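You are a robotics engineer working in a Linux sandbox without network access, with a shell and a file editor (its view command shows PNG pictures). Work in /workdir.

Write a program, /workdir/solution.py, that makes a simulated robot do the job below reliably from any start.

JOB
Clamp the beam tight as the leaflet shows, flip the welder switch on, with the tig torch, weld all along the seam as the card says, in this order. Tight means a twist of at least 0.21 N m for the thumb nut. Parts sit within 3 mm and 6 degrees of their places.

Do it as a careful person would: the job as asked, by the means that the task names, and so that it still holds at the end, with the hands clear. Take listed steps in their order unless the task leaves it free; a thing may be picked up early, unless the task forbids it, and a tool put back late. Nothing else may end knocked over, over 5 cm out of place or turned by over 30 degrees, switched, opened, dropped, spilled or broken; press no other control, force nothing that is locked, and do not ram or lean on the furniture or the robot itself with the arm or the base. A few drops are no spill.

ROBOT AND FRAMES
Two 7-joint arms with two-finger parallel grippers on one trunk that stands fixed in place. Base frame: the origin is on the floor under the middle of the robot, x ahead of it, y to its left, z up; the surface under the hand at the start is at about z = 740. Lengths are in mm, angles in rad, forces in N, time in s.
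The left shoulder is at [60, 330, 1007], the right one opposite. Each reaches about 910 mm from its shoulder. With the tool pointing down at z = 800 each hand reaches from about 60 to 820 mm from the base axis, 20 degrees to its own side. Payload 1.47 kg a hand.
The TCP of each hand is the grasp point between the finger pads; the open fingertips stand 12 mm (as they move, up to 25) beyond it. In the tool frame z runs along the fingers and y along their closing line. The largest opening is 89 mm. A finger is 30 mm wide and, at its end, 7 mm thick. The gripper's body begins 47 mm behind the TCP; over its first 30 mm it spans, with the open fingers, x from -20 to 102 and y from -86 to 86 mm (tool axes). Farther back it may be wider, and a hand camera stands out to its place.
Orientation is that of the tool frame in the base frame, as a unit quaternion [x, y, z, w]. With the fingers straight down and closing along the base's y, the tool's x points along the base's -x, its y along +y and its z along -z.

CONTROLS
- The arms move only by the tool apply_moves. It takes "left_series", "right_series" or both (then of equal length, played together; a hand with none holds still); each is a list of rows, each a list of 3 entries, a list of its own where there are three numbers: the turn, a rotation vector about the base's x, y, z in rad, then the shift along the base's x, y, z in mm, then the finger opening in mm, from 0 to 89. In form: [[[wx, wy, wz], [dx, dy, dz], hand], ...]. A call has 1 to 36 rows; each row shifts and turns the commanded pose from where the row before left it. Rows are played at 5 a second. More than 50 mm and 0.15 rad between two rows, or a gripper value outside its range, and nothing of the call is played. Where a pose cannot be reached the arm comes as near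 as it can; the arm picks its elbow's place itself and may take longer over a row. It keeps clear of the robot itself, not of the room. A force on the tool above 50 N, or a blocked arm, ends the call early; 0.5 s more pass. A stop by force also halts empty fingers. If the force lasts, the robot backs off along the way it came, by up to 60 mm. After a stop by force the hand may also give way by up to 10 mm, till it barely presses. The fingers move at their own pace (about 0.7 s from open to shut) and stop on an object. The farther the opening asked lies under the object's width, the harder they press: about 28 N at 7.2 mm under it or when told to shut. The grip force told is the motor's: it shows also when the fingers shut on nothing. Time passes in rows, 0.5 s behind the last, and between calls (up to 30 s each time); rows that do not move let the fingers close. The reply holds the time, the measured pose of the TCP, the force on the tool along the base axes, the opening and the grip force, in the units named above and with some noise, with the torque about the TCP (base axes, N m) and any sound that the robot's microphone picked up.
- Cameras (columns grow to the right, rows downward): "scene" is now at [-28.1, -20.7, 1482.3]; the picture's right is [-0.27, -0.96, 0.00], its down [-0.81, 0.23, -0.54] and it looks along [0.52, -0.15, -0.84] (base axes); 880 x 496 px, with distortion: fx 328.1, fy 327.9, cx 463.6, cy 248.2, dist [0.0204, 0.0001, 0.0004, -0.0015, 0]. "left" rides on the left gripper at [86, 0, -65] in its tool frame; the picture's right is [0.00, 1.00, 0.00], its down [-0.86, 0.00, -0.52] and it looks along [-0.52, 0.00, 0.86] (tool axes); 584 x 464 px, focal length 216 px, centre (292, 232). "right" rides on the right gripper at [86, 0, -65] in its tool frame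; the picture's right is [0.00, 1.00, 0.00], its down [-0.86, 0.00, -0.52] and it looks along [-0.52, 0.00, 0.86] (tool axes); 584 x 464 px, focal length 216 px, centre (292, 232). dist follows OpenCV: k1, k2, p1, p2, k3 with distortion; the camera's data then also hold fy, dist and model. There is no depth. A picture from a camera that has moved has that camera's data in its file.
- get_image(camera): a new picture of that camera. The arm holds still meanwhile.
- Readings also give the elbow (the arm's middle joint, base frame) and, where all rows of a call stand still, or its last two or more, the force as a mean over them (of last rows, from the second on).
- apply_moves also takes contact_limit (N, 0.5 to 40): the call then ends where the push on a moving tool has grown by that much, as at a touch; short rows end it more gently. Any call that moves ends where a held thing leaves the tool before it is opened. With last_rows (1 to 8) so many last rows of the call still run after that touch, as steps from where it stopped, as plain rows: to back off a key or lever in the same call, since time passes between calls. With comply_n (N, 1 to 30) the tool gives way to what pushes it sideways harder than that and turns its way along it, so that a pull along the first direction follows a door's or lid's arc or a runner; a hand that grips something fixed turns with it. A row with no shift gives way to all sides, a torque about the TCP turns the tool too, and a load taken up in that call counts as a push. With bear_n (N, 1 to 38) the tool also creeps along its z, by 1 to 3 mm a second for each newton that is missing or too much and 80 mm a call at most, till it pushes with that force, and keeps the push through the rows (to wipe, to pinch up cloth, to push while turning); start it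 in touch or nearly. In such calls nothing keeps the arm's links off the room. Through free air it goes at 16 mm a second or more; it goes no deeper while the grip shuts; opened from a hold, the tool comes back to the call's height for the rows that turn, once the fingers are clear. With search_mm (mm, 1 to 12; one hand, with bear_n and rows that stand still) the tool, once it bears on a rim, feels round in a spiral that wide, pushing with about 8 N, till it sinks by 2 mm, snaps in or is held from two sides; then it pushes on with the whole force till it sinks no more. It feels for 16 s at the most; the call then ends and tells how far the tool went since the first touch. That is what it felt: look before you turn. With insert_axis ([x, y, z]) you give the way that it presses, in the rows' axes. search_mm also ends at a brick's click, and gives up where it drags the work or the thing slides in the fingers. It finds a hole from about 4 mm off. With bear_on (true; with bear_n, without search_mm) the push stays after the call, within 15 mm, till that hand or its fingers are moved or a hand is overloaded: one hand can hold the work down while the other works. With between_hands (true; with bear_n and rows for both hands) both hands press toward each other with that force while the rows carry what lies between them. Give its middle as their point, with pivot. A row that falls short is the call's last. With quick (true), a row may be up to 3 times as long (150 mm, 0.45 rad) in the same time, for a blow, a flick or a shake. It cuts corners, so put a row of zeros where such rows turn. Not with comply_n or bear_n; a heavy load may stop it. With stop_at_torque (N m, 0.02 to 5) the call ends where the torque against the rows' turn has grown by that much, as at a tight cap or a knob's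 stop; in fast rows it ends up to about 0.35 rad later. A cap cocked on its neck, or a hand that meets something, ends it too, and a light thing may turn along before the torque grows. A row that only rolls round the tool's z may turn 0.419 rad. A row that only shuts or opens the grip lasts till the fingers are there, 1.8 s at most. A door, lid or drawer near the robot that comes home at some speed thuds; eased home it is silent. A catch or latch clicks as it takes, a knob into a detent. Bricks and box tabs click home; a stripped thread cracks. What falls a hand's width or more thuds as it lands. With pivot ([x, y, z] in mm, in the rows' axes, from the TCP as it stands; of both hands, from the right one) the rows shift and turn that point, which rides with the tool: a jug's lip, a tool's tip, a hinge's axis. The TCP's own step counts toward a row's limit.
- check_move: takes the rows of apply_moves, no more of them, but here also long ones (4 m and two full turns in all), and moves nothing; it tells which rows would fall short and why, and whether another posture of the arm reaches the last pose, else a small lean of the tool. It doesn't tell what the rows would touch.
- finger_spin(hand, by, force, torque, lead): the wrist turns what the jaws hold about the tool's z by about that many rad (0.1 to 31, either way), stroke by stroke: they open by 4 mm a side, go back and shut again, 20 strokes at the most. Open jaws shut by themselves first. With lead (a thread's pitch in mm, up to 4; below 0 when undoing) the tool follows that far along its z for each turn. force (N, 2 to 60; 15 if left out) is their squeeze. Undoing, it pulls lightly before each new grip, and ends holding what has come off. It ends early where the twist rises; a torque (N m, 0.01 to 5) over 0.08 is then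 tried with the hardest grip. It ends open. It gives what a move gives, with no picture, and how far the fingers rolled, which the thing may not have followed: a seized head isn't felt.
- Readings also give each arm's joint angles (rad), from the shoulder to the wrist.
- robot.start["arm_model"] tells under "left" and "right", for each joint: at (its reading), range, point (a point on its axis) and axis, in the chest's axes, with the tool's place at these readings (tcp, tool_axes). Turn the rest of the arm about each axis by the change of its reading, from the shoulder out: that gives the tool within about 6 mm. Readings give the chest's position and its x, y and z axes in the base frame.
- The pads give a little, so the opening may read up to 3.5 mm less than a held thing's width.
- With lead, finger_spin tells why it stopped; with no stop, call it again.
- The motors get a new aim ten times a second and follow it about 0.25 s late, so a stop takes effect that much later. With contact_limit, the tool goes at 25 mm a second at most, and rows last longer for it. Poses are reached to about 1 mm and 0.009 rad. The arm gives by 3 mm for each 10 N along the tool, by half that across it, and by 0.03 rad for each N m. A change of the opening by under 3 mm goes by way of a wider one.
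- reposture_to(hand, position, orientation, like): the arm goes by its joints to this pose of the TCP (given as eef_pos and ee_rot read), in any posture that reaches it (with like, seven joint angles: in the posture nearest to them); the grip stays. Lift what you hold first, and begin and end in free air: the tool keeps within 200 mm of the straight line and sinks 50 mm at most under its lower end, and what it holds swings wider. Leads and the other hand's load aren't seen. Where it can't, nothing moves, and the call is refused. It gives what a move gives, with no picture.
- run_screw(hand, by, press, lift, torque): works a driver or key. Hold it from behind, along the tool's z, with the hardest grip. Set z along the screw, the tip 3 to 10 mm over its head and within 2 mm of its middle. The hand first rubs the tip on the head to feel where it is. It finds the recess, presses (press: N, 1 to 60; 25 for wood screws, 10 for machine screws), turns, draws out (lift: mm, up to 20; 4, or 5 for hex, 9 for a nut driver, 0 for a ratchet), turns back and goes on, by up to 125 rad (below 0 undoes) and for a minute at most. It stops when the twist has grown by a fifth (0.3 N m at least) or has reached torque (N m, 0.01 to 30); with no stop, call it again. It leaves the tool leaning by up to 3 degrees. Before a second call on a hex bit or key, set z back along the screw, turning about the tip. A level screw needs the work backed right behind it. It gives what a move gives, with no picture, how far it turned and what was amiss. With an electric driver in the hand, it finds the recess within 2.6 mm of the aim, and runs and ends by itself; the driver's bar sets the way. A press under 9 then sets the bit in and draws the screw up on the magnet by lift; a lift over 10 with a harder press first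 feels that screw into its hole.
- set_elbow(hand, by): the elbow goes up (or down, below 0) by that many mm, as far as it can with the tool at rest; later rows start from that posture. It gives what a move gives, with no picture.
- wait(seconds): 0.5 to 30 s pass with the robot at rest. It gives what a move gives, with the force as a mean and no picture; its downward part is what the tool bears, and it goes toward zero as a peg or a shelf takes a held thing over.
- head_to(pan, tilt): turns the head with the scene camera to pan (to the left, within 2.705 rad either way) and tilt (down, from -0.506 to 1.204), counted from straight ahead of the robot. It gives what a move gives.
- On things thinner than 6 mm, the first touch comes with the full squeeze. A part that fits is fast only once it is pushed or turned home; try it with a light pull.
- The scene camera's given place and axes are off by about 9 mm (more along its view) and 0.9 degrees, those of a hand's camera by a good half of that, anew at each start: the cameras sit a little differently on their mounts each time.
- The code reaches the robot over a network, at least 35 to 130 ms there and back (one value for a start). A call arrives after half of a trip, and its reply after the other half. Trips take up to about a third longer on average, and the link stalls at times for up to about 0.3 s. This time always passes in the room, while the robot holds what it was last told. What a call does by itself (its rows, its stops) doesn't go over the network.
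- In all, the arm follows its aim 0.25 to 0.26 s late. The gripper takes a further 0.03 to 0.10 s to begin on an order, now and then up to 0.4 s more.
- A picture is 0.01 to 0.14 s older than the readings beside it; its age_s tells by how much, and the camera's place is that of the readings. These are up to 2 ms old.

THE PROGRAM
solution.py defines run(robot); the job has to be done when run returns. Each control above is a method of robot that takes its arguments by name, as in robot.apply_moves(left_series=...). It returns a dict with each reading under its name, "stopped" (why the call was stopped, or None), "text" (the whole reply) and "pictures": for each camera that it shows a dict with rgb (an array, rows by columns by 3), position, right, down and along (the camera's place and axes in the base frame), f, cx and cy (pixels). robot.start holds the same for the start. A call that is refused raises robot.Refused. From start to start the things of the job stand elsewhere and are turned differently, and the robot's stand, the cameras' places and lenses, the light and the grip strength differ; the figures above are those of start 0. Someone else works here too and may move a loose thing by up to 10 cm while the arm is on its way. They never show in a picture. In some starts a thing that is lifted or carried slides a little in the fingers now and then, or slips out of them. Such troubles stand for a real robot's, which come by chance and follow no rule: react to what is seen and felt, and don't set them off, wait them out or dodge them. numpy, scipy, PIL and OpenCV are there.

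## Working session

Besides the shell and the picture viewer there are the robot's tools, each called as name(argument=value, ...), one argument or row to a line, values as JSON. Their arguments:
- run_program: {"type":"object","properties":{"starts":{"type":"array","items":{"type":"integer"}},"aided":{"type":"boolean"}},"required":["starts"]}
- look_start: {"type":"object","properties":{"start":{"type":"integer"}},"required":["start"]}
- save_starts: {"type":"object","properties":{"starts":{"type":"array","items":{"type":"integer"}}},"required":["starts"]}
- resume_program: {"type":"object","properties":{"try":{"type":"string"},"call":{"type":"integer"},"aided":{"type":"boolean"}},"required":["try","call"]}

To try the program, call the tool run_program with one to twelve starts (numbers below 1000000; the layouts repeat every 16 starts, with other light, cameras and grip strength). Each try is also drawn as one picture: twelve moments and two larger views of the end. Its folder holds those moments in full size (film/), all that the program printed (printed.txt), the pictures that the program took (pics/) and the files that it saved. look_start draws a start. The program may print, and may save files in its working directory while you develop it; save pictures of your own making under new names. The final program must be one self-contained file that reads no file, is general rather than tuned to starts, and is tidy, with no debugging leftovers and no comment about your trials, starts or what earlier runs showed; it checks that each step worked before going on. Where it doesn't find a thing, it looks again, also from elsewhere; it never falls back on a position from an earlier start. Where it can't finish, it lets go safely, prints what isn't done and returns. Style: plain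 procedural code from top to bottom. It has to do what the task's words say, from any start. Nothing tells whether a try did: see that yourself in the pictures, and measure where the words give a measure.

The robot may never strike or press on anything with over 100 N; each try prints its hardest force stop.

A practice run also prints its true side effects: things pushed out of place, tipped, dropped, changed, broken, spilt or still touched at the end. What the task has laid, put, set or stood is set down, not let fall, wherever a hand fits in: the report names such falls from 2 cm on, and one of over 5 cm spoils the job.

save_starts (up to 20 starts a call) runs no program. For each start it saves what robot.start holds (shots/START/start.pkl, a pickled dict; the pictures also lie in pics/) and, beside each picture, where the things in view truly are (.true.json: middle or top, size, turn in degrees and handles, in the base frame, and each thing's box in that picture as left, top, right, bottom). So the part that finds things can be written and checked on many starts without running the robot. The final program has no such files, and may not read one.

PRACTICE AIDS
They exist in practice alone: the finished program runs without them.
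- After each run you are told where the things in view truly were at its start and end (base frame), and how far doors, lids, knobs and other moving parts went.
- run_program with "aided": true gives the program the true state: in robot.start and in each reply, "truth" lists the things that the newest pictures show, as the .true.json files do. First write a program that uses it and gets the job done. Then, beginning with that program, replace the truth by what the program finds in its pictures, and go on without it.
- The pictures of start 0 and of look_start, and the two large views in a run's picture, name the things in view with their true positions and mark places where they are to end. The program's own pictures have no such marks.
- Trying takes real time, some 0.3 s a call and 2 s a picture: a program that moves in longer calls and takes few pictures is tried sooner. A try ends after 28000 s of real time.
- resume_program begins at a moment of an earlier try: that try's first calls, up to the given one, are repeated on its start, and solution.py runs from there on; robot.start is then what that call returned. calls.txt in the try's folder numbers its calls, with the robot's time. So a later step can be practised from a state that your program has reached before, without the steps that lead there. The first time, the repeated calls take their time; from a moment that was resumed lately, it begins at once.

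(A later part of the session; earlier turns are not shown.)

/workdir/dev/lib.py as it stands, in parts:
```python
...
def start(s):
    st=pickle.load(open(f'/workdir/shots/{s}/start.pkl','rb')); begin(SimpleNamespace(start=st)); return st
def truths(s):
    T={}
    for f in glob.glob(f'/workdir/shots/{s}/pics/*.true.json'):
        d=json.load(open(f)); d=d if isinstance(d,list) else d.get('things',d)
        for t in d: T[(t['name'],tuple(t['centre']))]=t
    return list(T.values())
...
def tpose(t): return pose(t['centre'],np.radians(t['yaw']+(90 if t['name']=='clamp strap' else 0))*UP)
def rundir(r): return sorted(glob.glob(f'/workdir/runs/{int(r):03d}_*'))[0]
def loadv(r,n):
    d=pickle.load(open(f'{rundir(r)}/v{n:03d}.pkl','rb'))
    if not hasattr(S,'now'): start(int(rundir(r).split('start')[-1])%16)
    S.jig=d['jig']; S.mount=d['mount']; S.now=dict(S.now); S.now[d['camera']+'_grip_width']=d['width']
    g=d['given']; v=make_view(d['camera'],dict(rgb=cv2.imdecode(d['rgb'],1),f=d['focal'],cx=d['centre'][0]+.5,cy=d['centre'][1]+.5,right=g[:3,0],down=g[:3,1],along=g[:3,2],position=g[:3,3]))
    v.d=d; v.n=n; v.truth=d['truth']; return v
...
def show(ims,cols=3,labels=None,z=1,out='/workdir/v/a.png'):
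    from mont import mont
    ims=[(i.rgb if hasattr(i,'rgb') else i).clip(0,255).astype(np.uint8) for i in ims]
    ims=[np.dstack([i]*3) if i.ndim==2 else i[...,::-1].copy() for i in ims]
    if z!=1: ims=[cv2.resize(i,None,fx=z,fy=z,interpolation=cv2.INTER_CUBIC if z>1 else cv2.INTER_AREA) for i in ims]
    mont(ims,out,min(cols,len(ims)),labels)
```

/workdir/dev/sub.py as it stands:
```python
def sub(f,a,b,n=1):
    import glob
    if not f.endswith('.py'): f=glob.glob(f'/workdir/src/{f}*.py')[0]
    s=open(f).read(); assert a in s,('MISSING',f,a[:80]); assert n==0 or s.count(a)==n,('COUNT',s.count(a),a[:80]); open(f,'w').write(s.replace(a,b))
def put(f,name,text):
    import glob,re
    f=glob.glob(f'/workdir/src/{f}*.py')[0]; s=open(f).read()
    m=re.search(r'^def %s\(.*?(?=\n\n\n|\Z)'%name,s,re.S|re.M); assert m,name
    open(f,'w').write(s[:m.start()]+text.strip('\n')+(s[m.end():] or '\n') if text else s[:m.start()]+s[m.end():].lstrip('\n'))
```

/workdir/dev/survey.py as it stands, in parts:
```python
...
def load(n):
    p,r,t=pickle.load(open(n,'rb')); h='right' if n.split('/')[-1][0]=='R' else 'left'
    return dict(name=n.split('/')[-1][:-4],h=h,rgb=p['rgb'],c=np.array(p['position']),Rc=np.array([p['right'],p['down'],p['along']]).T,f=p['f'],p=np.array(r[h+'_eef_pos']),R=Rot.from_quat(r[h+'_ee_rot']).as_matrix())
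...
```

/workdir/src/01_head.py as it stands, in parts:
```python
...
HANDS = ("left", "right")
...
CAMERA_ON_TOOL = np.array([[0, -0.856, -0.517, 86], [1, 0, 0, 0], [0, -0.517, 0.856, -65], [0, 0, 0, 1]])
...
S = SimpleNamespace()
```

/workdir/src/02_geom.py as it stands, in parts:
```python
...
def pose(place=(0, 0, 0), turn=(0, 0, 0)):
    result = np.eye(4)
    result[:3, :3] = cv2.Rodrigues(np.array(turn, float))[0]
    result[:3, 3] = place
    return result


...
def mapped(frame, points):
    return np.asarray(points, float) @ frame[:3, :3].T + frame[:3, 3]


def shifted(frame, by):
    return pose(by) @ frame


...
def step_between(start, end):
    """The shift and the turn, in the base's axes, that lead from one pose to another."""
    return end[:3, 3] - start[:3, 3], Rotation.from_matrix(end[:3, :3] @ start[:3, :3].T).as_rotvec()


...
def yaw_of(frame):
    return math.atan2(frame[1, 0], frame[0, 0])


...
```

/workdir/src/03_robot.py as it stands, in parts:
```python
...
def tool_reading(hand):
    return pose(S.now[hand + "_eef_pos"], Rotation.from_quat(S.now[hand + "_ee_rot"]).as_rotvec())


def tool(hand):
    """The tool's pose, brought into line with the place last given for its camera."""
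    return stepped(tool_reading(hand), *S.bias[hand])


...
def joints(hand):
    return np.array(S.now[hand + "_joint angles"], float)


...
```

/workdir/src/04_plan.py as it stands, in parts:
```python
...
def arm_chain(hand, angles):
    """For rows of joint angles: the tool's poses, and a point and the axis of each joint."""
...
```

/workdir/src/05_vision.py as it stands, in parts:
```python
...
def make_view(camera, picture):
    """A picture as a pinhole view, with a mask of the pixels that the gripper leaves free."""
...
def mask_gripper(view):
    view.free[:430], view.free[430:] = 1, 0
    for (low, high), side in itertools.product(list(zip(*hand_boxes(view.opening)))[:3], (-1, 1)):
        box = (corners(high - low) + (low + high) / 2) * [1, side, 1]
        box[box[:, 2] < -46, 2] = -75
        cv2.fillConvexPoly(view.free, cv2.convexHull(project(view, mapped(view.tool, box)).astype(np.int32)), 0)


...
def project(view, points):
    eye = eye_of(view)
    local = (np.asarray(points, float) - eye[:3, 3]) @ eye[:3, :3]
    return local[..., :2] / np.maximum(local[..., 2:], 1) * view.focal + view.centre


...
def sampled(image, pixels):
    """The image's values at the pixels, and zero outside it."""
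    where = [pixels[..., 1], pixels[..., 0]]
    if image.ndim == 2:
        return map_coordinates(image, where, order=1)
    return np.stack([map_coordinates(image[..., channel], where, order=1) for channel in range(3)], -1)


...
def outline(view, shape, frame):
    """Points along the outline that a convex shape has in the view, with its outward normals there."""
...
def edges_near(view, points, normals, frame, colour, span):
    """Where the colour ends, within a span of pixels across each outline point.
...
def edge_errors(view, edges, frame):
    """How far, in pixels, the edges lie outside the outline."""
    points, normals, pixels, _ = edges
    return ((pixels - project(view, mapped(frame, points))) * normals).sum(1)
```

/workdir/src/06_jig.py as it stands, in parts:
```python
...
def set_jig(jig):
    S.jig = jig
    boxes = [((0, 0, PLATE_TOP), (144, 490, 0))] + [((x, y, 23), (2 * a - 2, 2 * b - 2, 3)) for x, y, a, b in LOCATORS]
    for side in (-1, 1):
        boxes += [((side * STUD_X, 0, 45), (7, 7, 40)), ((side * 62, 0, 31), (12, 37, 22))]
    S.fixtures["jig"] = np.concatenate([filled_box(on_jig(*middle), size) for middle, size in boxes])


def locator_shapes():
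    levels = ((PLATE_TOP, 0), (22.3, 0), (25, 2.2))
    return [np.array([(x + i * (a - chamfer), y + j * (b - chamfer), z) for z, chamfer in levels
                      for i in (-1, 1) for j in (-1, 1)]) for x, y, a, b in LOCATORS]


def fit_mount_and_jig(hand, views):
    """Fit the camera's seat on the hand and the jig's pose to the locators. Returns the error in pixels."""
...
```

run_program(
  starts=[0,1,8,11,12,10],
  aided=true,
)

```text
start 0: the program ran to its end; ended at 92 s after 65 calls; force stops 0; side effects: none; picture: runs/011_start0/film.png
truly, at the start (base frame, mm): long box tube middle [343.0, -246.0, 752.0], turned -88.0 degrees; run-off piece middle [309.0, 51.0, 752.0], turned -35.0 degrees; clamp strap middle [584.0, 103.0, 747.0], turned -168.0 degrees; long box tube middle [416.0, -294.0, 752.0], turned 89.0 degrees; run-off piece middle [616.0, 285.0, 752.0], turned -124.0 degrees; clamp strap middle [355.0, 271.0, 747.0], turned 71.0 degrees; thumb nut middle [346.0, 121.0, 748.0], turned 21.0 degrees; thumb nut middle [496.0, 119.0, 748.0], turned 22.0 degrees; welder switch middle [450.0, -660.0, 791.0], turned to 0.0 degrees (shut 0.0, open 90.0); tig torch middle [424.0, -545.0, 804.0], turned 0.0 degrees; beam jig middle [515.0, -220.0, 772.0], turned -90.0 degrees
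truly, at the end (base frame, mm): long box tube middle [343.0, -246.0, 752.0], turned -88.0 degrees; run-off piece middle [309.0, 51.0, 752.0], turned -35.0 degrees; clamp strap middle [584.0, 103.0, 747.0], turned -168.0 degrees; long box tube middle [416.0, -294.0, 752.0], turned 89.0 degrees; run-off piece middle [616.0, 285.0, 752.0], turned -124.0 degrees; clamp strap middle [355.0, 271.0, 747.0], turned 71.0 degrees; thumb nut middle [346.0, 121.0, 748.0], turned 21.0 degrees; thumb nut middle [496.0, 119.0, 748.0], turned 22.0 degrees; welder switch middle [450.0, -660.0, 791.0], turned to 0.0 degrees (shut 0.0, open 90.0); tig torch middle [424.0, -545.0, 804.0], turned 0.0 degrees; beam jig middle [515.0, -220.0, 772.0], turned -90.0 degrees
truly, parts that move: welder switch turns from 0 (shut) to 90 (open) degrees: 0 at the start, 0 to 0 on the way, 0 at the end
wall 15:03:24
   0.0  find_jig -> None 
   0.0  [ 514.17 -225.1   740.  ]
   9.0  look_at right [ 514.17 -375.1   760.  ] 300 0.74 -> V3 
  15.2  look_at right [ 514.17 -375.1   760.  ] 235 2.24 -> V4 
  19.6  look_at right [ 514.17 -375.1   760.  ] 300 3.84 -> V5 
  24.2  look_at right [ 514.17 -375.1   760.  ] 235 5.34 -> V6 
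  24.2  fit_mount_and_jig right [V3 V4 V5 V6] -> 0.22 
  24.2  JIG [ 513.4  -219.35  739.99] 5.57 <2.1 2.7 -4.5|-0.1 0.2 0.1>
  30.4  look_at right [ 415.3  -559.9   799.99] 250 3.14 -> V7 
  34.7  look_at right [ 385.22 -545.07  799.99] 230 1.57 -> V8 
  39.3  look_at right [ 450.86 -659.7   799.99] 190 3.14 -> V9 
  44.4  look_at right [ 363.74 -280.18  764.99] 280 3.14 -> V10 
  57.3  look_at left [512.57 -69.35 759.99] 300 0.12 -> V11 
  61.9  look_at left [512.57 -69.35 759.99] 235 1.62 -> V12 
  66.2  look_at left [512.57 -69.35 759.99] 300 3.22 -> V13 
  70.6  look_at left [512.57 -69.35 759.99] 235 4.72 -> V14 
  70.6  fit_mount_and_jig left [V11 V12 V13 V14] -> 0.23 
  70.6  JIG [ 514.47 -219.12  740.01] -5.84 <3.3 -2.9 5.0|0.2 0.1 -0.3>
  76.5  look_at left [ 634.82 -159.82  755.01] 330 3.14 -> V15 
  80.7  look_at left [576.69 160.52 755.01] 330 3.14 -> V16 
  84.0  look_at left [386.69 161.63 755.01] 330 3.14 -> V17 
  88.4  look_at left [ 364.65 -188.25  765.01] 280 3.14 -> V18 
  92.1  look_at left [ 365.06 -118.25  765.01] 280 -1.57 -> V19 
END robot time 92.1 calls 65 views 20 real 161 wall 15:06:05

start 1: the program ran to its end; ended at 96 s after 65 calls; force stops 0; side effects: none; picture: runs/011_start1/film.png
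truly, at the start (base frame, mm): long box tube middle [273.0, 175.0, 752.0], turned -91.0 degrees; run-off piece middle [352.0, 465.0, 752.0], turned -64.0 degrees; clamp strap middle [344.0, 576.0, 747.0], turned -122.0 degrees; long box tube middle [331.0, 206.0, 752.0], turned -87.0 degrees; run-off piece middle [307.0, 691.0, 752.0], turned 109.0 degrees; clamp strap middle [582.0, 717.0, 747.0], turned -119.0 degrees; thumb nut middle [457.0, 540.0, 748.0], turned -122.0 degrees; thumb nut middle [617.0, 469.0, 748.0], turned 167.0 degrees; welder switch middle [400.0, -210.0, 791.0], turned to 0.0 degrees (shut 0.0, open 90.0); tig torch middle [374.0, -95.0, 804.0], turned 0.0 degrees; beam jig middle [465.0, 230.0, 772.0], turned -90.0 degrees; tig lead middle [625.0, -126.0, 755.0]
truly, at the end (base frame, mm): long box tube middle [273.0, 175.0, 752.0], turned -91.0 degrees; run-off piece middle [352.0, 465.0, 752.0], turned -64.0 degrees; clamp strap middle [344.0, 576.0, 747.0], turned -122.0 degrees; long box tube middle [331.0, 206.0, 752.0], turned -87.0 degrees; run-off piece middle [307.0, 691.0, 752.0], turned 109.0 degrees; clamp strap middle [582.0, 717.0, 747.0], turned -119.0 degrees; thumb nut middle [457.0, 540.0, 748.0], turned -122.0 degrees; thumb nut middle [617.0, 469.0, 748.0], turned 167.0 degrees; welder switch middle [400.0, -210.0, 791.0], turned to 0.0 degrees (shut 0.0, open 90.0); tig torch middle [374.0, -95.0, 804.0], turned 0.0 degrees; beam jig middle [465.0, 230.0, 772.0], turned -90.0 degrees
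truly, parts that move: welder switch turns from 0 (shut) to 90 (open) degrees: 0 at the start, 0 to 0 on the way, 0 at the end
wall 15:04:16
   0.0  find_jig -> None 
   0.0  [467.79 224.64 740.  ]
  13.4  look_at right [467.79  74.64 760.  ] 300 1.62 -> V3 
  17.7  look_at right [467.79  74.64 760.  ] 235 3.12 -> V4 
  22.0  look_at right [467.79  74.64 760.  ] 300 4.72 -> V5 
  26.3  look_at right [467.79  74.64 760.  ] 235 6.22 -> V6 
  26.3  fit_mount_and_jig right [V3 V4 V5 V6] -> 0.21 
  26.3  JIG [462.61 230.38 740.  ] 10.47 <1.3 -0.9 -1.7|-0.5 0.6 0.3>
  33.4  look_at right [ 366.17 -110.65  800.  ] 250 3.14 -> V7 
  37.7  look_at right [336.02 -95.97 800.  ] 230 1.57 -> V8 
  42.1  look_at right [ 402.22 -210.28  800.  ] 190 3.14 -> V9 
  48.3  look_at right [313.24 168.81 765.  ] 280 3.14 -> V10 
  59.9  look_at left [461.04 380.37 760.  ] 300 0.97 -> V11 
  64.4  look_at left [461.04 380.37 760.  ] 235 2.47 -> V12 
  68.7  look_at left [461.04 380.37 760.  ] 300 4.07 -> V13 
  73.0  look_at left [461.04 380.37 760.  ] 235 5.57 -> V14 
  73.0  fit_mount_and_jig left [V11 V12 V13 V14] -> 0.16 
  73.0  JIG [466.36 230.08 740.  ] 6.79 <1.2 4.3 -0.7|-0.3 0.2 -0.2>
  79.4  look_at left [585.95 290.89 755.  ] 330 3.14 -> V15 
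  83.6  look_at left [523.78 610.48 755.  ] 330 3.14 -> V16 
  87.0  look_at left [333.79 609.19 755.  ] 330 3.14 -> V17 
  91.3  look_at left [316.16 259.06 765.  ] 280 3.14 -> V18 
  95.5  look_at left [315.69 329.06 765.  ] 280 -1.57 -> V19 
END robot time 95.5 calls 65 views 20 real 157 wall 15:06:53

start 8: the program ran to its end; ended at 90 s after 65 calls; force stops 0; side effects: none; picture: runs/011_start8/film.png
truly, at the start (base frame, mm): long box tube middle [356.0, -65.0, 752.0], turned -97.0 degrees; run-off piece middle [416.0, 302.0, 752.0], turned -18.0 degrees; clamp strap middle [370.0, 365.0, 747.0], turned 166.0 degrees; long box tube middle [426.0, -203.0, 752.0], turned 89.0 degrees; run-off piece middle [610.0, 206.0, 752.0], turned -104.0 degrees; clamp strap middle [478.0, 189.0, 747.0], turned 23.0 degrees; thumb nut middle [376.0, 211.0, 748.0], turned -150.0 degrees; thumb nut middle [306.0, 232.0, 748.0], turned -94.0 degrees; welder switch middle [450.0, -560.0, 791.0], turned to 0.0 degrees (shut 0.0, open 90.0); tig torch middle [424.0, -445.0, 804.0], turned 0.0 degrees; beam jig middle [515.0, -120.0, 772.0], turned -90.0 degrees
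truly, at the end (base frame, mm): long box tube middle [356.0, -65.0, 752.0], turned -97.0 degrees; run-off piece middle [416.0, 302.0, 752.0], turned -18.0 degrees; clamp strap middle [370.0, 365.0, 747.0], turned 166.0 degrees; long box tube middle [426.0, -203.0, 752.0], turned 89.0 degrees; run-off piece middle [610.0, 206.0, 752.0], turned -104.0 degrees; clamp strap middle [478.0, 189.0, 747.0], turned 23.0 degrees; thumb nut middle [376.0, 211.0, 748.0], turned -150.0 degrees; thumb nut middle [306.0, 232.0, 748.0], turned -94.0 degrees; welder switch middle [450.0, -560.0, 791.0], turned to 0.0 degrees (shut 0.0, open 90.0); tig torch middle [424.0, -445.0, 804.0], turned 0.0 degrees; beam jig middle [515.0, -120.0, 772.0], turned -90.0 degrees
truly, parts that move: welder switch turns from 0 (shut) to 90 (open) degrees: 0 at the start, 0 to 0 on the way, 0 at the end
wall 15:03:24
   0.0  find_jig -> None 
   0.0  [ 529.74 -120.66  740.  ]
  13.2  look_at right [ 529.74 -270.66  760.  ] 300 0.97 -> V3 
  17.4  look_at right [ 529.74 -270.66  760.  ] 235 2.47 -> V4 
  21.6  look_at right [ 529.74 -270.66  760.  ] 300 4.07 -> V5 
  25.9  look_at right [ 529.74 -270.66  760.  ] 235 5.57 -> V6 
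  25.9  fit_mount_and_jig right [V3 V4 V5 V6] -> 0.26 
  25.9  JIG [ 513.79 -119.52  739.98] 4.86 <-4.0 3.3 -4.3|-0.3 0.2 0.2>
  31.9  look_at right [ 415.44 -460.    799.98] 250 3.14 -> V7 
  36.2  look_at right [ 385.37 -445.15  799.98] 230 1.57 -> V8 
  40.4  look_at right [ 450.93 -559.83  799.98] 190 3.14 -> V9 
  45.3  look_at right [ 364.08 -180.25  764.98] 280 3.14 -> V10 
  55.8  look_at left [513.06  30.48 759.98] 300 0.26 -> V11 
  60.0  look_at left [513.06  30.48 759.98] 235 1.76 -> V12 
  64.2  look_at left [513.06  30.48 759.98] 300 3.36 -> V13 
  68.4  look_at left [513.06  30.48 759.98] 235 4.86 -> V14 
  68.4  fit_mount_and_jig left [V11 V12 V13 V14] -> 0.24 
  68.4  JIG [ 515.59 -119.06  740.01] 0.07 <1.0 -1.5 5.4|0.5 -0.4 0.3>
  74.1  look_at left [635.58 -59.06 755.01] 330 3.14 -> V15 
  77.9  look_at left [575.56 260.94 755.01] 330 3.14 -> V16 
  81.3  look_at left [385.56 260.93 755.01] 330 3.14 -> V17 
  85.6  look_at left [365.58 -89.07 765.01] 280 3.14 -> V18 
  89.8  look_at left [365.58 -19.07 765.01] 280 -1.57 -> V19 
END robot time 89.8 calls 65 views 20 real 164 wall 15:06:07

start 11: the program ran to its end; ended at 90 s after 65 calls; force stops 0; side effects: none; picture: runs/011_start11/film.png
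truly, at the start (base frame, mm): long box tube middle [702.0, 121.0, 752.0], turned 90.0 degrees; run-off piece middle [375.0, 178.0, 752.0], turned 78.0 degrees; clamp strap middle [366.0, 405.0, 747.0], turned 90.0 degrees; long box tube middle [437.0, 144.0, 752.0], turned -93.0 degrees; run-off piece middle [396.0, 514.0, 752.0], turned 120.0 degrees; clamp strap middle [473.0, 479.0, 747.0], turned 76.0 degrees; thumb nut middle [467.0, 575.0, 748.0], turned -46.0 degrees; thumb nut middle [590.0, 436.0, 748.0], turned 118.0 degrees; welder switch middle [500.0, -310.0, 791.0], turned to 0.0 degrees (shut 0.0, open 90.0); tig torch middle [474.0, -195.0, 804.0], turned 0.0 degrees; beam jig middle [565.0, 130.0, 772.0], turned -90.0 degrees
truly, at the end (base frame, mm): long box tube middle [702.0, 121.0, 752.0], turned 90.0 degrees; run-off piece middle [375.0, 178.0, 752.0], turned 78.0 degrees; clamp strap middle [366.0, 405.0, 747.0], turned 90.0 degrees; long box tube middle [437.0, 144.0, 752.0], turned -93.0 degrees; run-off piece middle [396.0, 514.0, 752.0], turned 120.0 degrees; clamp strap middle [473.0, 479.0, 747.0], turned 76.0 degrees; thumb nut middle [467.0, 575.0, 748.0], turned -46.0 degrees; thumb nut middle [590.0, 436.0, 748.0], turned 118.0 degrees; welder switch middle [500.0, -310.0, 791.0], turned to 0.0 degrees (shut 0.0, open 90.0); tig torch middle [474.0, -195.0, 804.0], turned 0.0 degrees; beam jig middle [565.0, 130.0, 772.0], turned -90.0 degrees
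truly, parts that move: welder switch turns from 0 (shut) to 90 (open) degrees: 0 at the start, 0 to 0 on the way, 0 at the end
wall 15:03:24
   0.0  find_jig -> None 
   0.0  [555.33 120.46 740.  ]
  13.2  look_at right [555.33 -29.54 760.  ] 300 1.39 -> V3 
  17.3  look_at right [555.33 -29.54 760.  ] 235 2.89 -> V4 
  21.4  look_at right [555.33 -29.54 760.  ] 300 4.49 -> V5 
  25.5  look_at right [555.33 -29.54 760.  ] 235 5.99 -> V6 
  25.5  fit_mount_and_jig right [V3 V4 V5 V6] -> 0.21 
  25.5  JIG [564.32 129.77 740.01] 4.78 <-1.8 -2.4 1.1|-0.8 0.2 0.1>
  32.0  look_at right [ 465.95 -210.7   800.01] 250 3.14 -> V7 
  36.1  look_at right [ 435.88 -195.85  800.01] 230 1.57 -> V8 
  40.2  look_at right [ 501.43 -310.54  800.01] 190 3.14 -> V9 
  46.0  look_at right [414.61  69.05 765.01] 280 3.14 -> V10 
  56.8  look_at left [563.61 279.77 760.01] 300 0.74 -> V11 
  60.9  look_at left [563.61 279.77 760.01] 235 2.24 -> V12 
  65.0  look_at left [563.61 279.77 760.01] 300 3.84 -> V13 
  69.1  look_at left [563.61 279.77 760.01] 235 5.34 -> V14 
  69.1  fit_mount_and_jig left [V11 V12 V13 V14] -> 0.18 
  69.1  JIG [564.34 131.14 740.01] -2.47 <-0.1 1.7 7.9|-0.1 -0.1 -0.3>
  75.1  look_at left [684.49 190.84 755.01] 330 3.14 -> V15 
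  79.1  look_at left [625.28 510.99 755.01] 330 3.14 -> V16 
  82.2  look_at left [435.28 511.46 755.01] 330 3.14 -> V17 
  86.3  look_at left [414.41 161.51 765.01] 280 3.14 -> V18 
  90.4  look_at left [414.59 231.51 765.01] 280 -1.57 -> V19 
END robot time 90.4 calls 65 views 20 real 157 wall 15:06:01

start 12: the program ran to its end; ended at 93 s after 67 calls; force stops 0; side effects: none; picture: runs/011_start12/film.png
truly, at the start (base frame, mm): long box tube middle [588.0, -12.0, 752.0], turned 88.0 degrees; run-off piece middle [878.0, 197.0, 752.0], turned -51.0 degrees; clamp strap middle [698.0, 325.0, 747.0], turned -79.0 degrees; long box tube middle [648.0, 27.0, 752.0], turned -89.0 degrees; run-off piece middle [563.0, 380.0, 752.0], turned 138.0 degrees; clamp strap middle [580.0, 233.0, 747.0], turned -136.0 degrees; thumb nut middle [770.0, 317.0, 748.0], turned 113.0 degrees; thumb nut middle [617.0, 482.0, 748.0], turned 53.0 degrees; welder switch middle [700.0, -410.0, 791.0], turned to 0.0 degrees (shut 0.0, open 90.0); tig torch middle [674.0, -295.0, 804.0], turned 0.0 degrees; beam jig middle [765.0, 30.0, 772.0], turned -90.0 degrees
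truly, at the end (base frame, mm): long box tube middle [588.0, -12.0, 752.0], turned 88.0 degrees; run-off piece middle [878.0, 197.0, 752.0], turned -51.0 degrees; clamp strap middle [698.0, 325.0, 747.0], turned -79.0 degrees; long box tube middle [648.0, 27.0, 752.0], turned -89.0 degrees; run-off piece middle [563.0, 380.0, 752.0], turned 138.0 degrees; clamp strap middle [580.0, 233.0, 747.0], turned -136.0 degrees; thumb nut middle [770.0, 317.0, 748.0], turned 113.0 degrees; thumb nut middle [617.0, 482.0, 748.0], turned 53.0 degrees; welder switch middle [700.0, -410.0, 791.0], turned to 0.0 degrees (shut 0.0, open 90.0); tig torch middle [674.0, -295.0, 804.0], turned 0.0 degrees; beam jig middle [765.0, 30.0, 772.0], turned -90.0 degrees
truly, parts that move: welder switch turns from 0 (shut) to 90 (open) degrees: 0 at the start, 0 to 0 on the way, 0 at the end
wall 15:04:15
   0.0  find_jig -> None 
   0.0  [762.1   30.17 740.  ]
  13.2  look_at right [ 766.02 -119.78  760.  ] 300 1.13 -> V3 
  17.3  look_at right [ 766.02 -119.78  760.  ] 235 2.63 -> V4 
  21.4  look_at right [ 766.02 -119.78  760.  ] 300 4.23 -> V5 
  25.4  look_at right [ 766.02 -119.78  760.  ] 235 5.73 -> V6 
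  25.4  fit_mount_and_jig right [V3 V4 V5 V6] -> 0.22 
  25.4  JIG [765.87  30.14 739.99] -4.41 <-0.8 -1.7 -1.7|0.6 -0.0 0.2>
  31.4  look_at right [ 664.37 -309.41  799.99] 250 3.14 -> V7 
  35.5  look_at right [ 634.44 -294.28  799.99] 230 1.57 -> V8 
  39.8  look_at right [ 698.93 -409.56  799.99] 190 3.14 -> V9 
  43.9  look_at right [615.61 -29.19 764.99] 280 3.14 -> V10 
  57.1  look_at left [766.53 180.14 759.99] 300 0.63 -> V11 
  61.9  look_at left [766.53 180.14 759.99] 235 2.13 -> V12 
  67.2  look_at left [766.53 180.14 759.99] 300 3.73 -> V13 
  71.3  look_at left [766.53 180.14 759.99] 235 5.23 -> V14 
  71.3  fit_mount_and_jig left [V11 V12 V13 V14] -> 0.22 
  71.3  JIG [764.98  29.43 740.01] 1.63 <-5.5 5.7 -2.3|-0.2 0.1 0.2>
  77.2  look_at left [884.88  89.63 755.01] 330 3.14 -> V15 
  81.6  look_at left [824.36 409.53 755.01] 330 3.14 -> V16 
  84.2  look_at left [634.36 409.22 755.01] 330 3.14 -> V17 
  89.2  look_at left [614.93  59.19 765.01] 280 3.14 -> V18 
  93.3  look_at left [614.82 129.19 765.01] 280 -1.57 -> V19 
END robot time 93.3 calls 67 views 20 real 150 wall 15:06:44

start 10: the program ran to its end; ended at 92 s after 65 calls; force stops 0; side effects: none; picture: runs/011_start10/film.png
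truly, at the start (base frame, mm): long box tube middle [274.0, -21.0, 752.0], turned -84.0 degrees; run-off piece middle [447.0, 452.0, 752.0], turned -168.0 degrees; clamp strap middle [574.0, 266.0, 747.0], turned 159.0 degrees; long box tube middle [352.0, 56.0, 752.0], turned -87.0 degrees; run-off piece middle [259.0, 400.0, 752.0], turned -140.0 degrees; clamp strap middle [414.0, 360.0, 747.0], turned 134.0 degrees; thumb nut middle [543.0, 454.0, 748.0], turned 54.0 degrees; thumb nut middle [647.0, 102.0, 748.0], turned -61.0 degrees; welder switch middle [400.0, -410.0, 791.0], turned to 0.0 degrees (shut 0.0, open 90.0); tig torch middle [374.0, -295.0, 804.0], turned 0.0 degrees; beam jig middle [465.0, 30.0, 772.0], turned -90.0 degrees
truly, at the end (base frame, mm): long box tube middle [274.0, -21.0, 752.0], turned -84.0 degrees; run-off piece middle [447.0, 452.0, 752.0], turned -168.0 degrees; clamp strap middle [574.0, 266.0, 747.0], turned 159.0 degrees; long box tube middle [352.0, 56.0, 752.0], turned -87.0 degrees; run-off piece middle [259.0, 400.0, 752.0], turned -140.0 degrees; clamp strap middle [414.0, 360.0, 747.0], turned 134.0 degrees; thumb nut middle [543.0, 454.0, 748.0], turned 54.0 degrees; thumb nut middle [647.0, 102.0, 748.0], turned -61.0 degrees; welder switch middle [400.0, -410.0, 791.0], turned to 0.0 degrees (shut 0.0, open 90.0); tig torch middle [374.0, -295.0, 804.0], turned 0.0 degrees; beam jig middle [465.0, 30.0, 772.0], turned -90.0 degrees
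truly, parts that move: welder switch turns from 0 (shut) to 90 (open) degrees: 0 at the start, 0 to 0 on the way, 0 at the end
wall 15:03:24
   0.0  find_jig -> None 
   0.0  [446.    26.51 740.  ]
  13.4  look_at right [ 446.   -123.49  760.  ] 300 1.33 -> V3 
  17.6  look_at right [ 446.   -123.49  760.  ] 235 2.83 -> V4 
  21.9  look_at right [ 446.   -123.49  760.  ] 300 4.43 -> V5 
  26.2  look_at right [ 446.   -123.49  760.  ] 235 5.93 -> V6 
  26.2  fit_mount_and_jig right [V3 V4 V5 V6] -> 0.21 
  26.2  JIG [464.66  29.87 739.99] 5.03 <-0.6 0.6 -12.7|-0.4 0.8 -0.3>
  32.9  look_at right [ 366.37 -310.63  799.99] 250 3.14 -> V7 
  37.1  look_at right [ 336.3  -295.78  799.99] 230 1.57 -> V8 
  41.4  look_at right [ 401.88 -410.45  799.99] 190 3.14 -> V9 
  46.2  look_at right [314.97 -30.88 764.99] 280 3.14 -> V10 
  57.3  look_at left [463.91 179.87 759.99] 300 0.49 -> V11 
  61.6  look_at left [463.91 179.87 759.99] 235 1.99 -> V12 
  65.8  look_at left [463.91 179.87 759.99] 300 3.59 -> V13 
  70.1  look_at left [463.91 179.87 759.99] 235 5.09 -> V14 
  70.1  fit_mount_and_jig left [V11 V12 V13 V14] -> 0.18 
  70.1  JIG [464.3   29.26 740.  ] -1.72 <3.8 -1.0 12.9|0.1 0.5 0.3>
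  76.2  look_at left [584.4   89.05 755.  ] 330 3.14 -> V15 
  80.2  look_at left [524.95 409.16 755.  ] 330 3.14 -> V16 
  83.6  look_at left [334.95 409.48 755.  ] 330 3.14 -> V17 
  88.0  look_at left [314.35  59.52 765.  ] 280 3.14 -> V18 
  92.3  look_at left [314.47 129.52 765.  ] 280 -1.57 -> V19 
END robot time 92.3 calls 65 views 20 real 165 wall 15:06:09
```

```bash
cd /workdir/dev && python3 - <<'E'
from sub import *
sub('lib.py',"def rundir(r): return sorted(glob.glob(f'/workdir/runs/{int(r):03d}_*'))[0]","def rundir(r): return '/workdir/runs/%03d_start%d'%r")
sub('lib.py',"if not hasattr(S,'now'): start(int(rundir(r).split('start')[-1])%16)","if not hasattr(S,'now'): start(r[1]%16)")
E
python3 - <<'E'
from lib import *
for s in (0,1,8,10,11,12):
    start(s); V={n:loadv((11,s),n) for n in range(1,20)}
    for h,sets in(('right',([3,4,5,6,10],[3,4,5,6,7,8,10])),('left',([11,13,15,18],[11,12,13,14,15,16,18,19]))):
        for ns in sets:
            t=time.time(); e=fit_mount_and_jig(h,[V[n] for n in ns]); print(s,h,len(ns),round(e,2),S.jig[:3,3],round(yaw_of(S.jig)*1e3,1),S.mount[h][:3,3],round(time.time()-t,1),end=' | ')
        print()
start(0)
show([loadv((11,s),n) for s,n in((0,15),(0,17),(0,18),(11,15),(11,18),(11,19),(8,10),(12,16),(12,18))],3)
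E
```

```text
0 right 5 0.24 [ 514.42 -219.34  740.  ] -1.1 [ 2.08  3.1  -4.43] 0.3 | 0 right 7 0.22 [ 514.36 -219.33  739.99] -0.7 [ 2.01  2.79 -4.56] 0.4 | 
0 left 4 0.21 [ 515.25 -218.95  739.9 ] -0.3 [ 2.61 -2.52  5.46] 0.5 | 0 left 8 0.21 [ 515.3  -219.16  739.61] -0.3 [ 2.89 -3.04  5.47] 0.8 | 
1 right 5 0.22 [464.32 230.42 740.  ] -0.4 [ 2.04 -1.05 -1.7 ] 0.3 | 1 right 7 0.21 [464.3  230.41 740.  ] -0.2 [ 2.02 -1.01 -1.71] 0.4 | 
1 left 4 0.2 [465.41 230.04 739.99] 0.7 [ 2.04  3.72 -0.89] 0.2 | 1 left 8 0.19 [465.29 230.   739.99] 0.1 [ 1.73  4.12 -0.75] 0.4 | 
8 right 5 0.25 [ 514.3  -119.41  739.98] 1.9 [-3.57  2.77 -4.01] 0.3 | 8 right 7 0.24 [ 514.43 -119.46  739.98] 0.8 [-3.54  2.85 -4.06] 0.4 | 
8 left 4 0.22 [ 515.81 -119.06  740.03] 0.4 [ 1.03 -2.6   5.09] 0.3 | 8 left 8 0.24 [ 515.67 -119.07  740.32] 0.5 [ 1.14 -1.94  5.22] 0.6 | 
10 right 5 0.21 [465.35  29.76 740.  ] 0.8 [ -0.24   0.76 -12.68] 0.3 | 10 right 7 0.2 [465.41  29.75 739.98] 0.3 [ -0.16   0.63 -12.69] 0.4 | 
10 left 4 0.17 [464.55  29.18 740.01] 0.1 [ 3.98 -1.78 12.62] 0.4 | 10 left 8 0.19 [464.5   29.2  739.99] -0.1 [ 3.88 -1.09 12.87] 0.6 | 
11 right 5 0.22 [565.28 129.73 740.01] -1.3 [-1.58 -2.43  0.97] 0.3 | 11 right 7 0.22 [565.07 129.75 740.02] 0.3 [-1.88 -2.51  0.87] 0.4 | 
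11 left 4 0.17 [564.9  131.18 740.01] 0.0 [0.   1.6  7.76] 0.4 | 11 left 8 0.19 [564.77 131.21 740.03] 0.2 [-0.03  1.54  7.81] 0.6 | 
12 right 5 0.23 [765.87  30.21 738.22] -1.6 [-1.16 -2.88 -0.29] 0.3 | 12 right 7 0.22 [765.81  30.2  738.36] -1.3 [-1.25 -3.04 -0.44] 0.4 | 
12 left 4 0.2 [764.79  29.36 739.63] -0.9 [-5.19  5.29 -2.11] 0.3 | 12 left 8 0.23 [764.74  29.45 740.06] 0.3 [-5.29  5.67 -2.41] 0.5 | 
```

View /workdir/v/a.png

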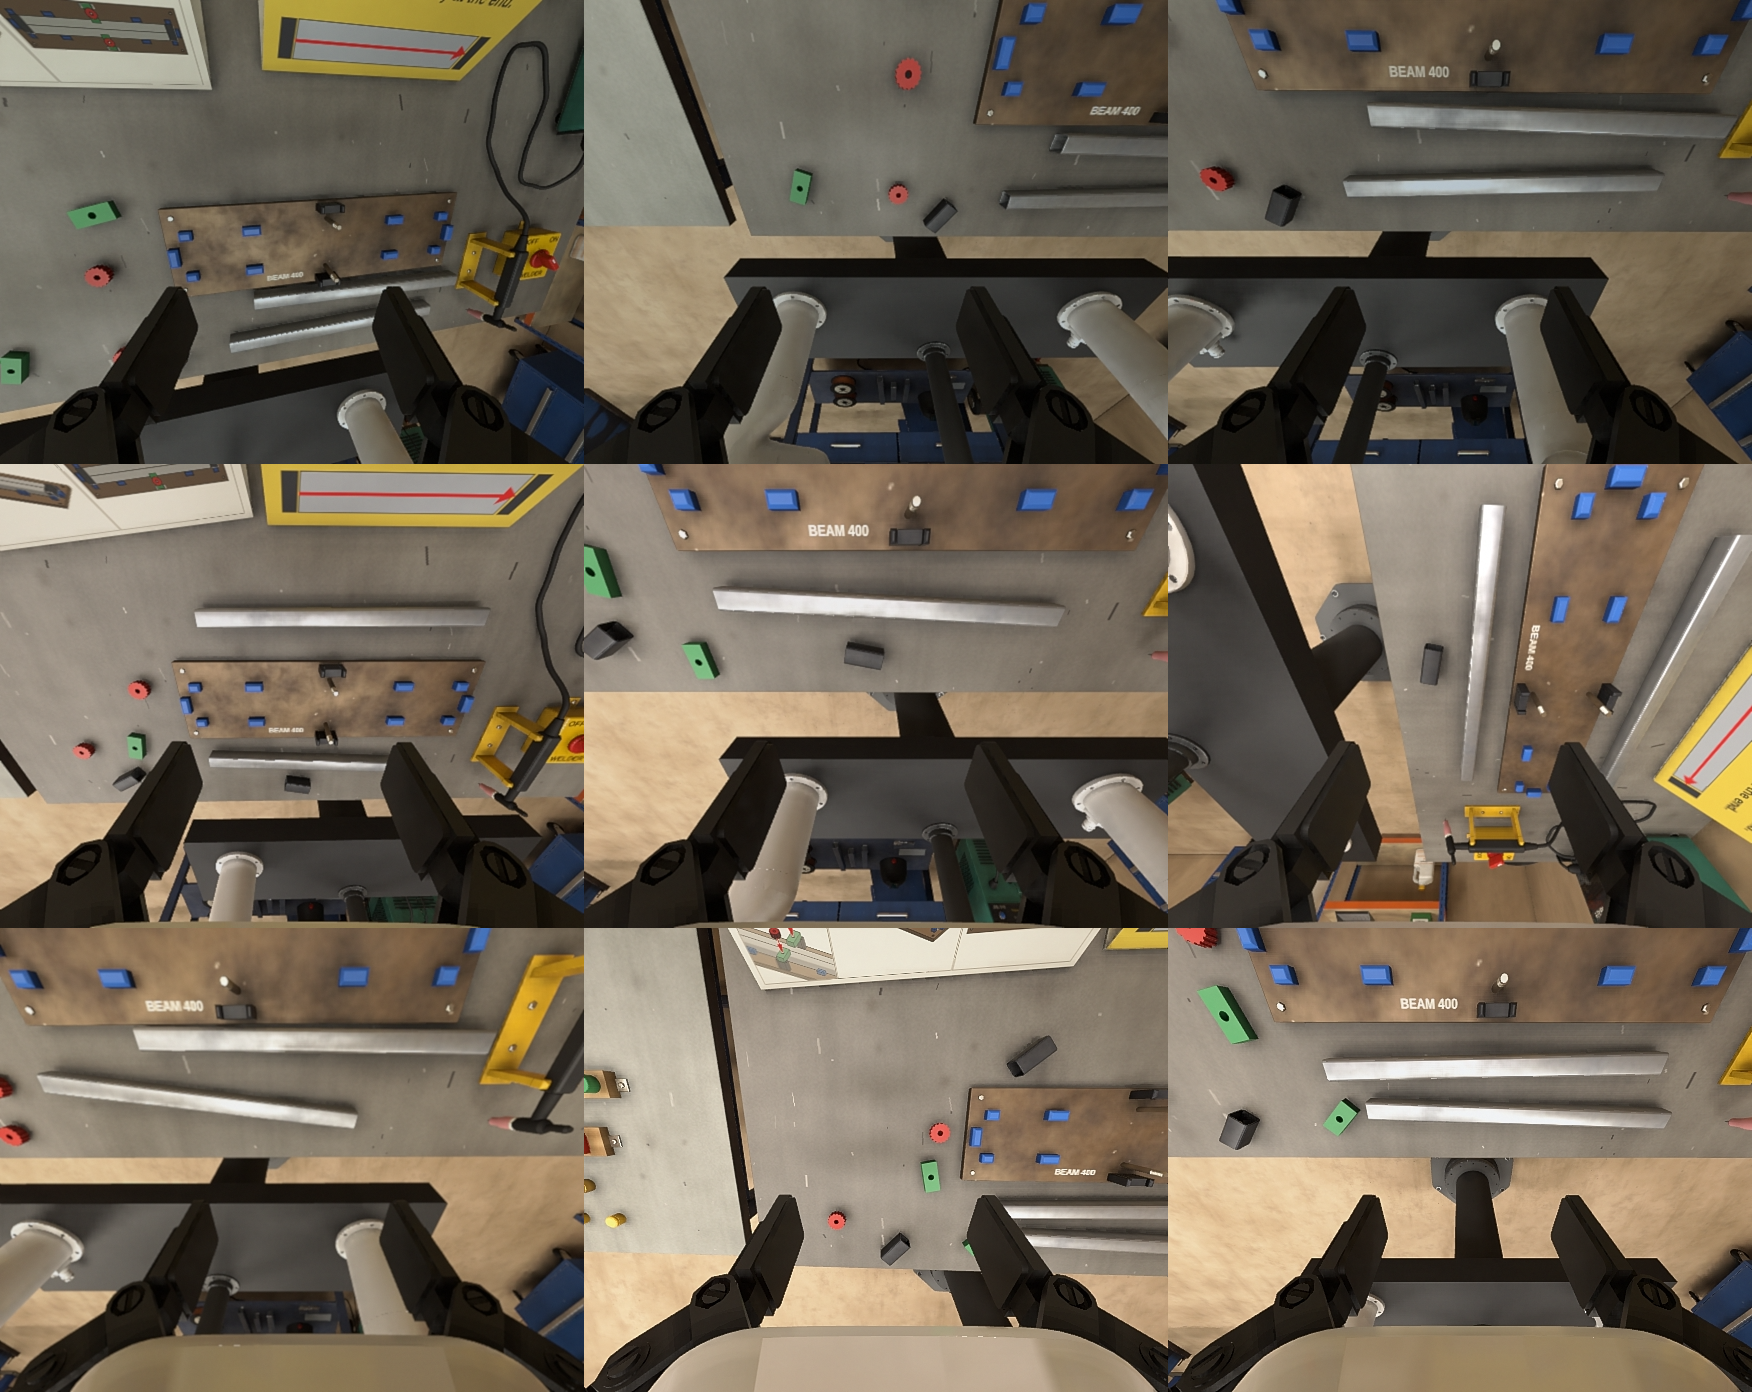

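```bash
cd /workdir/dev && python3 - <<'E'
from lib import *
for s in (0,1,8,10,11,12):
    st=start(s); V={n:loadv((11,s),n) for n in range(1,20)}; J=[t['centre'] for t in truths(s) if t['name']=='beam jig'][0]
    for h,ns in(('right',[3,4,5,6,7,8,10]),('left',[11,12,13,14,15,16,18,19])):
        e=fit_mount_and_jig(h,[V[n] for n in ns]); S.now=st; v=make_view(h,st['pictures'][h]); b=step_between(tool_reading(h),v.tool)
        T=arm_chain(h,joints(h)[None])[0][0]
        print(s,h,'jigerr',S.jig[:3,3]-[*J[:2],740],'bias',b[0],b[1]*1e3,'model-reading',T[:3,3]-st[h+'_eef_pos'])
E
cat ../runs/011_start0/pics/$(ls ../runs/011_start0/pics | grep json | head -1) | tr -d ' \n' | cut -c1-600
```

```text
0 right jigerr [-0.64  0.67 -0.01] bias [-0.89  0.02 -0.87] [ 2.11 -0.27 -0.22] model-reading [ 0.24 -0.19  0.2 ]
0 left jigerr [ 0.3   0.84 -0.39] bias [ 0.31 -0.06 -0.19] [ 2.   -0.14 -1.  ] model-reading [-0.19 -0.28  0.05]
1 right jigerr [-0.7   0.41  0.  ] bias [-0.8   0.33 -1.  ] [-0.33 -0.   -1.4 ] model-reading [-0.2  -0.62  0.15]
1 left jigerr [ 0.29  0.   -0.01] bias [ 0.37 -0.08 -0.24] [-0.42  0.45  0.57] model-reading [ 0.39 -0.29  0.23]
8 right jigerr [-0.57  0.54 -0.02] bias [-1.03 -0.1  -1.  ] [ 1.07 -1.08 -0.78] model-reading [-0.19 -0.73  0.28]
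8 left jigerr [0.67 0.93 0.29] bias [ 0.07  0.41 -0.  ] [ 0.95 -1.08 -0.64] model-reading [ 0.15 -0.21  0.19]
10 right jigerr [ 0.41 -0.25 -0.02] bias [ 0.29  0.49 -1.2 ] [-1.19  0.09  0.8 ] model-reading [-0.35  0.37  0.37]
10 left jigerr [-0.5  -0.8  -0.01] bias [-0.62 -0.51 -0.32] [-1.31  0.22  0.87] model-reading [-0.05  0.09 -0.2 ]
11 right jigerr [ 0.07 -0.25  0.02] bias [-0.15 -0.75 -0.83] [ 1.49 -0.81  0.63] model-reading [ 0.46 -0.93 -0.41]
11 left jigerr [-0.23  1.21  0.03] bias [-0.54  0.23  0.08] [ 1.13 -0.94  0.59] model-reading [ 0.28 -0.44 -0.62]
12 right jigerr [ 0.81  0.2  -1.64] bias [ 0.39  0.38 -1.31] [-0.4   0.14 -0.98] model-reading [-0.34  0.53 -0.49]
12 left jigerr [-0.26 -0.55  0.06] bias [-0.43 -0.54  0.06] [ 0.02  0.45 -0.47] model-reading [-0.27 -0.17 -0.47]
{"position":[305.3,-18.1,1202.7],"right":[0.001,1.0,0.002],"down":[0.8559,-0.0019,0.5171],"along":[0.5171,0.0012,-0.8559],"f":215.9,"cx":292.0,"cy":232.0,"age_s":0.031}
```

```bash
cd /workdir/dev && python3 - <<'E'
from lib import *
import lib
start(6); set_jig(pose([465,-20,740]))
for mode in ('cam','read','hyb'):
    for h in HANDS:
        vs=[]
        for n in sorted(glob.glob(f'../runs/003_start6/{h[0].upper()}??.pkl')):
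            p,r,t=pickle.load(open(n,'rb')); S.now=r; v=make_view(h,p); T=tool_reading(h)
            if mode=='hyb': T[:3,:3]=v.tool[:3,:3]
            if mode!='cam': v.tool=T; v.given=T@CAMERA_ON_TOOL
            vs.append(v)
        e=fit_mount_and_jig(h,vs); print(mode,h,len(vs),round(e,3),S.jig[:3,3],round(yaw_of(S.jig)*1e3,1),S.mount[h][:3,3])
        # per-view jig offsets
        out=[]
        for v in vs:
            P,N=(np.concatenate(x) for x in zip(*(outline(v,s,S.jig) for s in locator_shapes()))); E=edges_near(v,P,N,S.jig,'blue',2)
            if len(E[0])>100: out.append(least_squares(lambda x:edge_errors(v,E,shifted(S.jig,x[:3]))-x[3],np.zeros(4),loss='soft_l1',f_scale=.3).x)
        print('    per-view std',np.std(out,0),np.mean(out,0),len(out))
E
```

```text
cam left 29 0.223 [465.58 -19.73 739.52] 0.6 [ 1.54 -5.58 -3.18]
    per-view std [0.15 0.23 0.18 0.1 ] [-0.03  0.01  0.05 -0.45] 26
cam right 14 0.212 [464.87 -19.33 739.77] 0.0 [ 1.18 -0.99  1.29]
    per-view std [0.19 0.19 0.43 0.07] [-0.01 -0.1   0.15 -0.43] 11
read left 29 0.22 [464.97 -19.64 739.62] 0.4 [ 1.64 -6.05 -3.26]
    per-view std [0.12 0.2  0.18 0.1 ] [-0.03  0.03  0.01 -0.45] 26
read right 14 0.327 [464.67 -19.87 740.04] 2.3 [ 0.93 -1.87  1.28]
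    per-view std [0.28 0.26 0.36 0.06] [-0.1  -0.08  0.18 -0.43] 11
hyb left 29 0.216 [465.11 -19.59 739.79] 0.6 [ 1.57 -5.78 -3.42]
    per-view std [0.14 0.2  0.16 0.1 ] [-0.    0.04  0.01 -0.45] 26
hyb right 14 0.219 [465.21 -19.69 740.65] 0.3 [ 1.24 -1.68  0.9 ]
    per-view std [0.22 0.25 0.36 0.06] [ 0.   -0.11  0.16 -0.43] 11
```

```bash
cd /workdir/dev && python3 - <<'E'
from lib import *
ims=[]
for s in (0,1,8,10):
    st=start(s); V={n:loadv((11,s),n) for n in range(1,20)}; col=[]
    for t in [t for t in truths(s) if t['name']=='long box tube']:
        T=tpose(t); X,Y=np.meshgrid(np.arange(-230,230,1.),np.arange(-30,30,1.)); P=mapped(T,np.dstack([X,Y,0*X+12.5]))
        for n in (3,5,10,11,13,15,18,19):
            v=V[n]; mask_gripper(v); u=project(v,P); im=sampled(v.rgb,u)*sampled(v.free,u)[...,None]; im[[17,42],:12]=[255,0,0]; im[:6,[30,430]]=[255,0,0]; im[-1]=0; col.append(im)
    ims.append(np.vstack(col))
show(ims,4)
E
```

```text
(no output)
```

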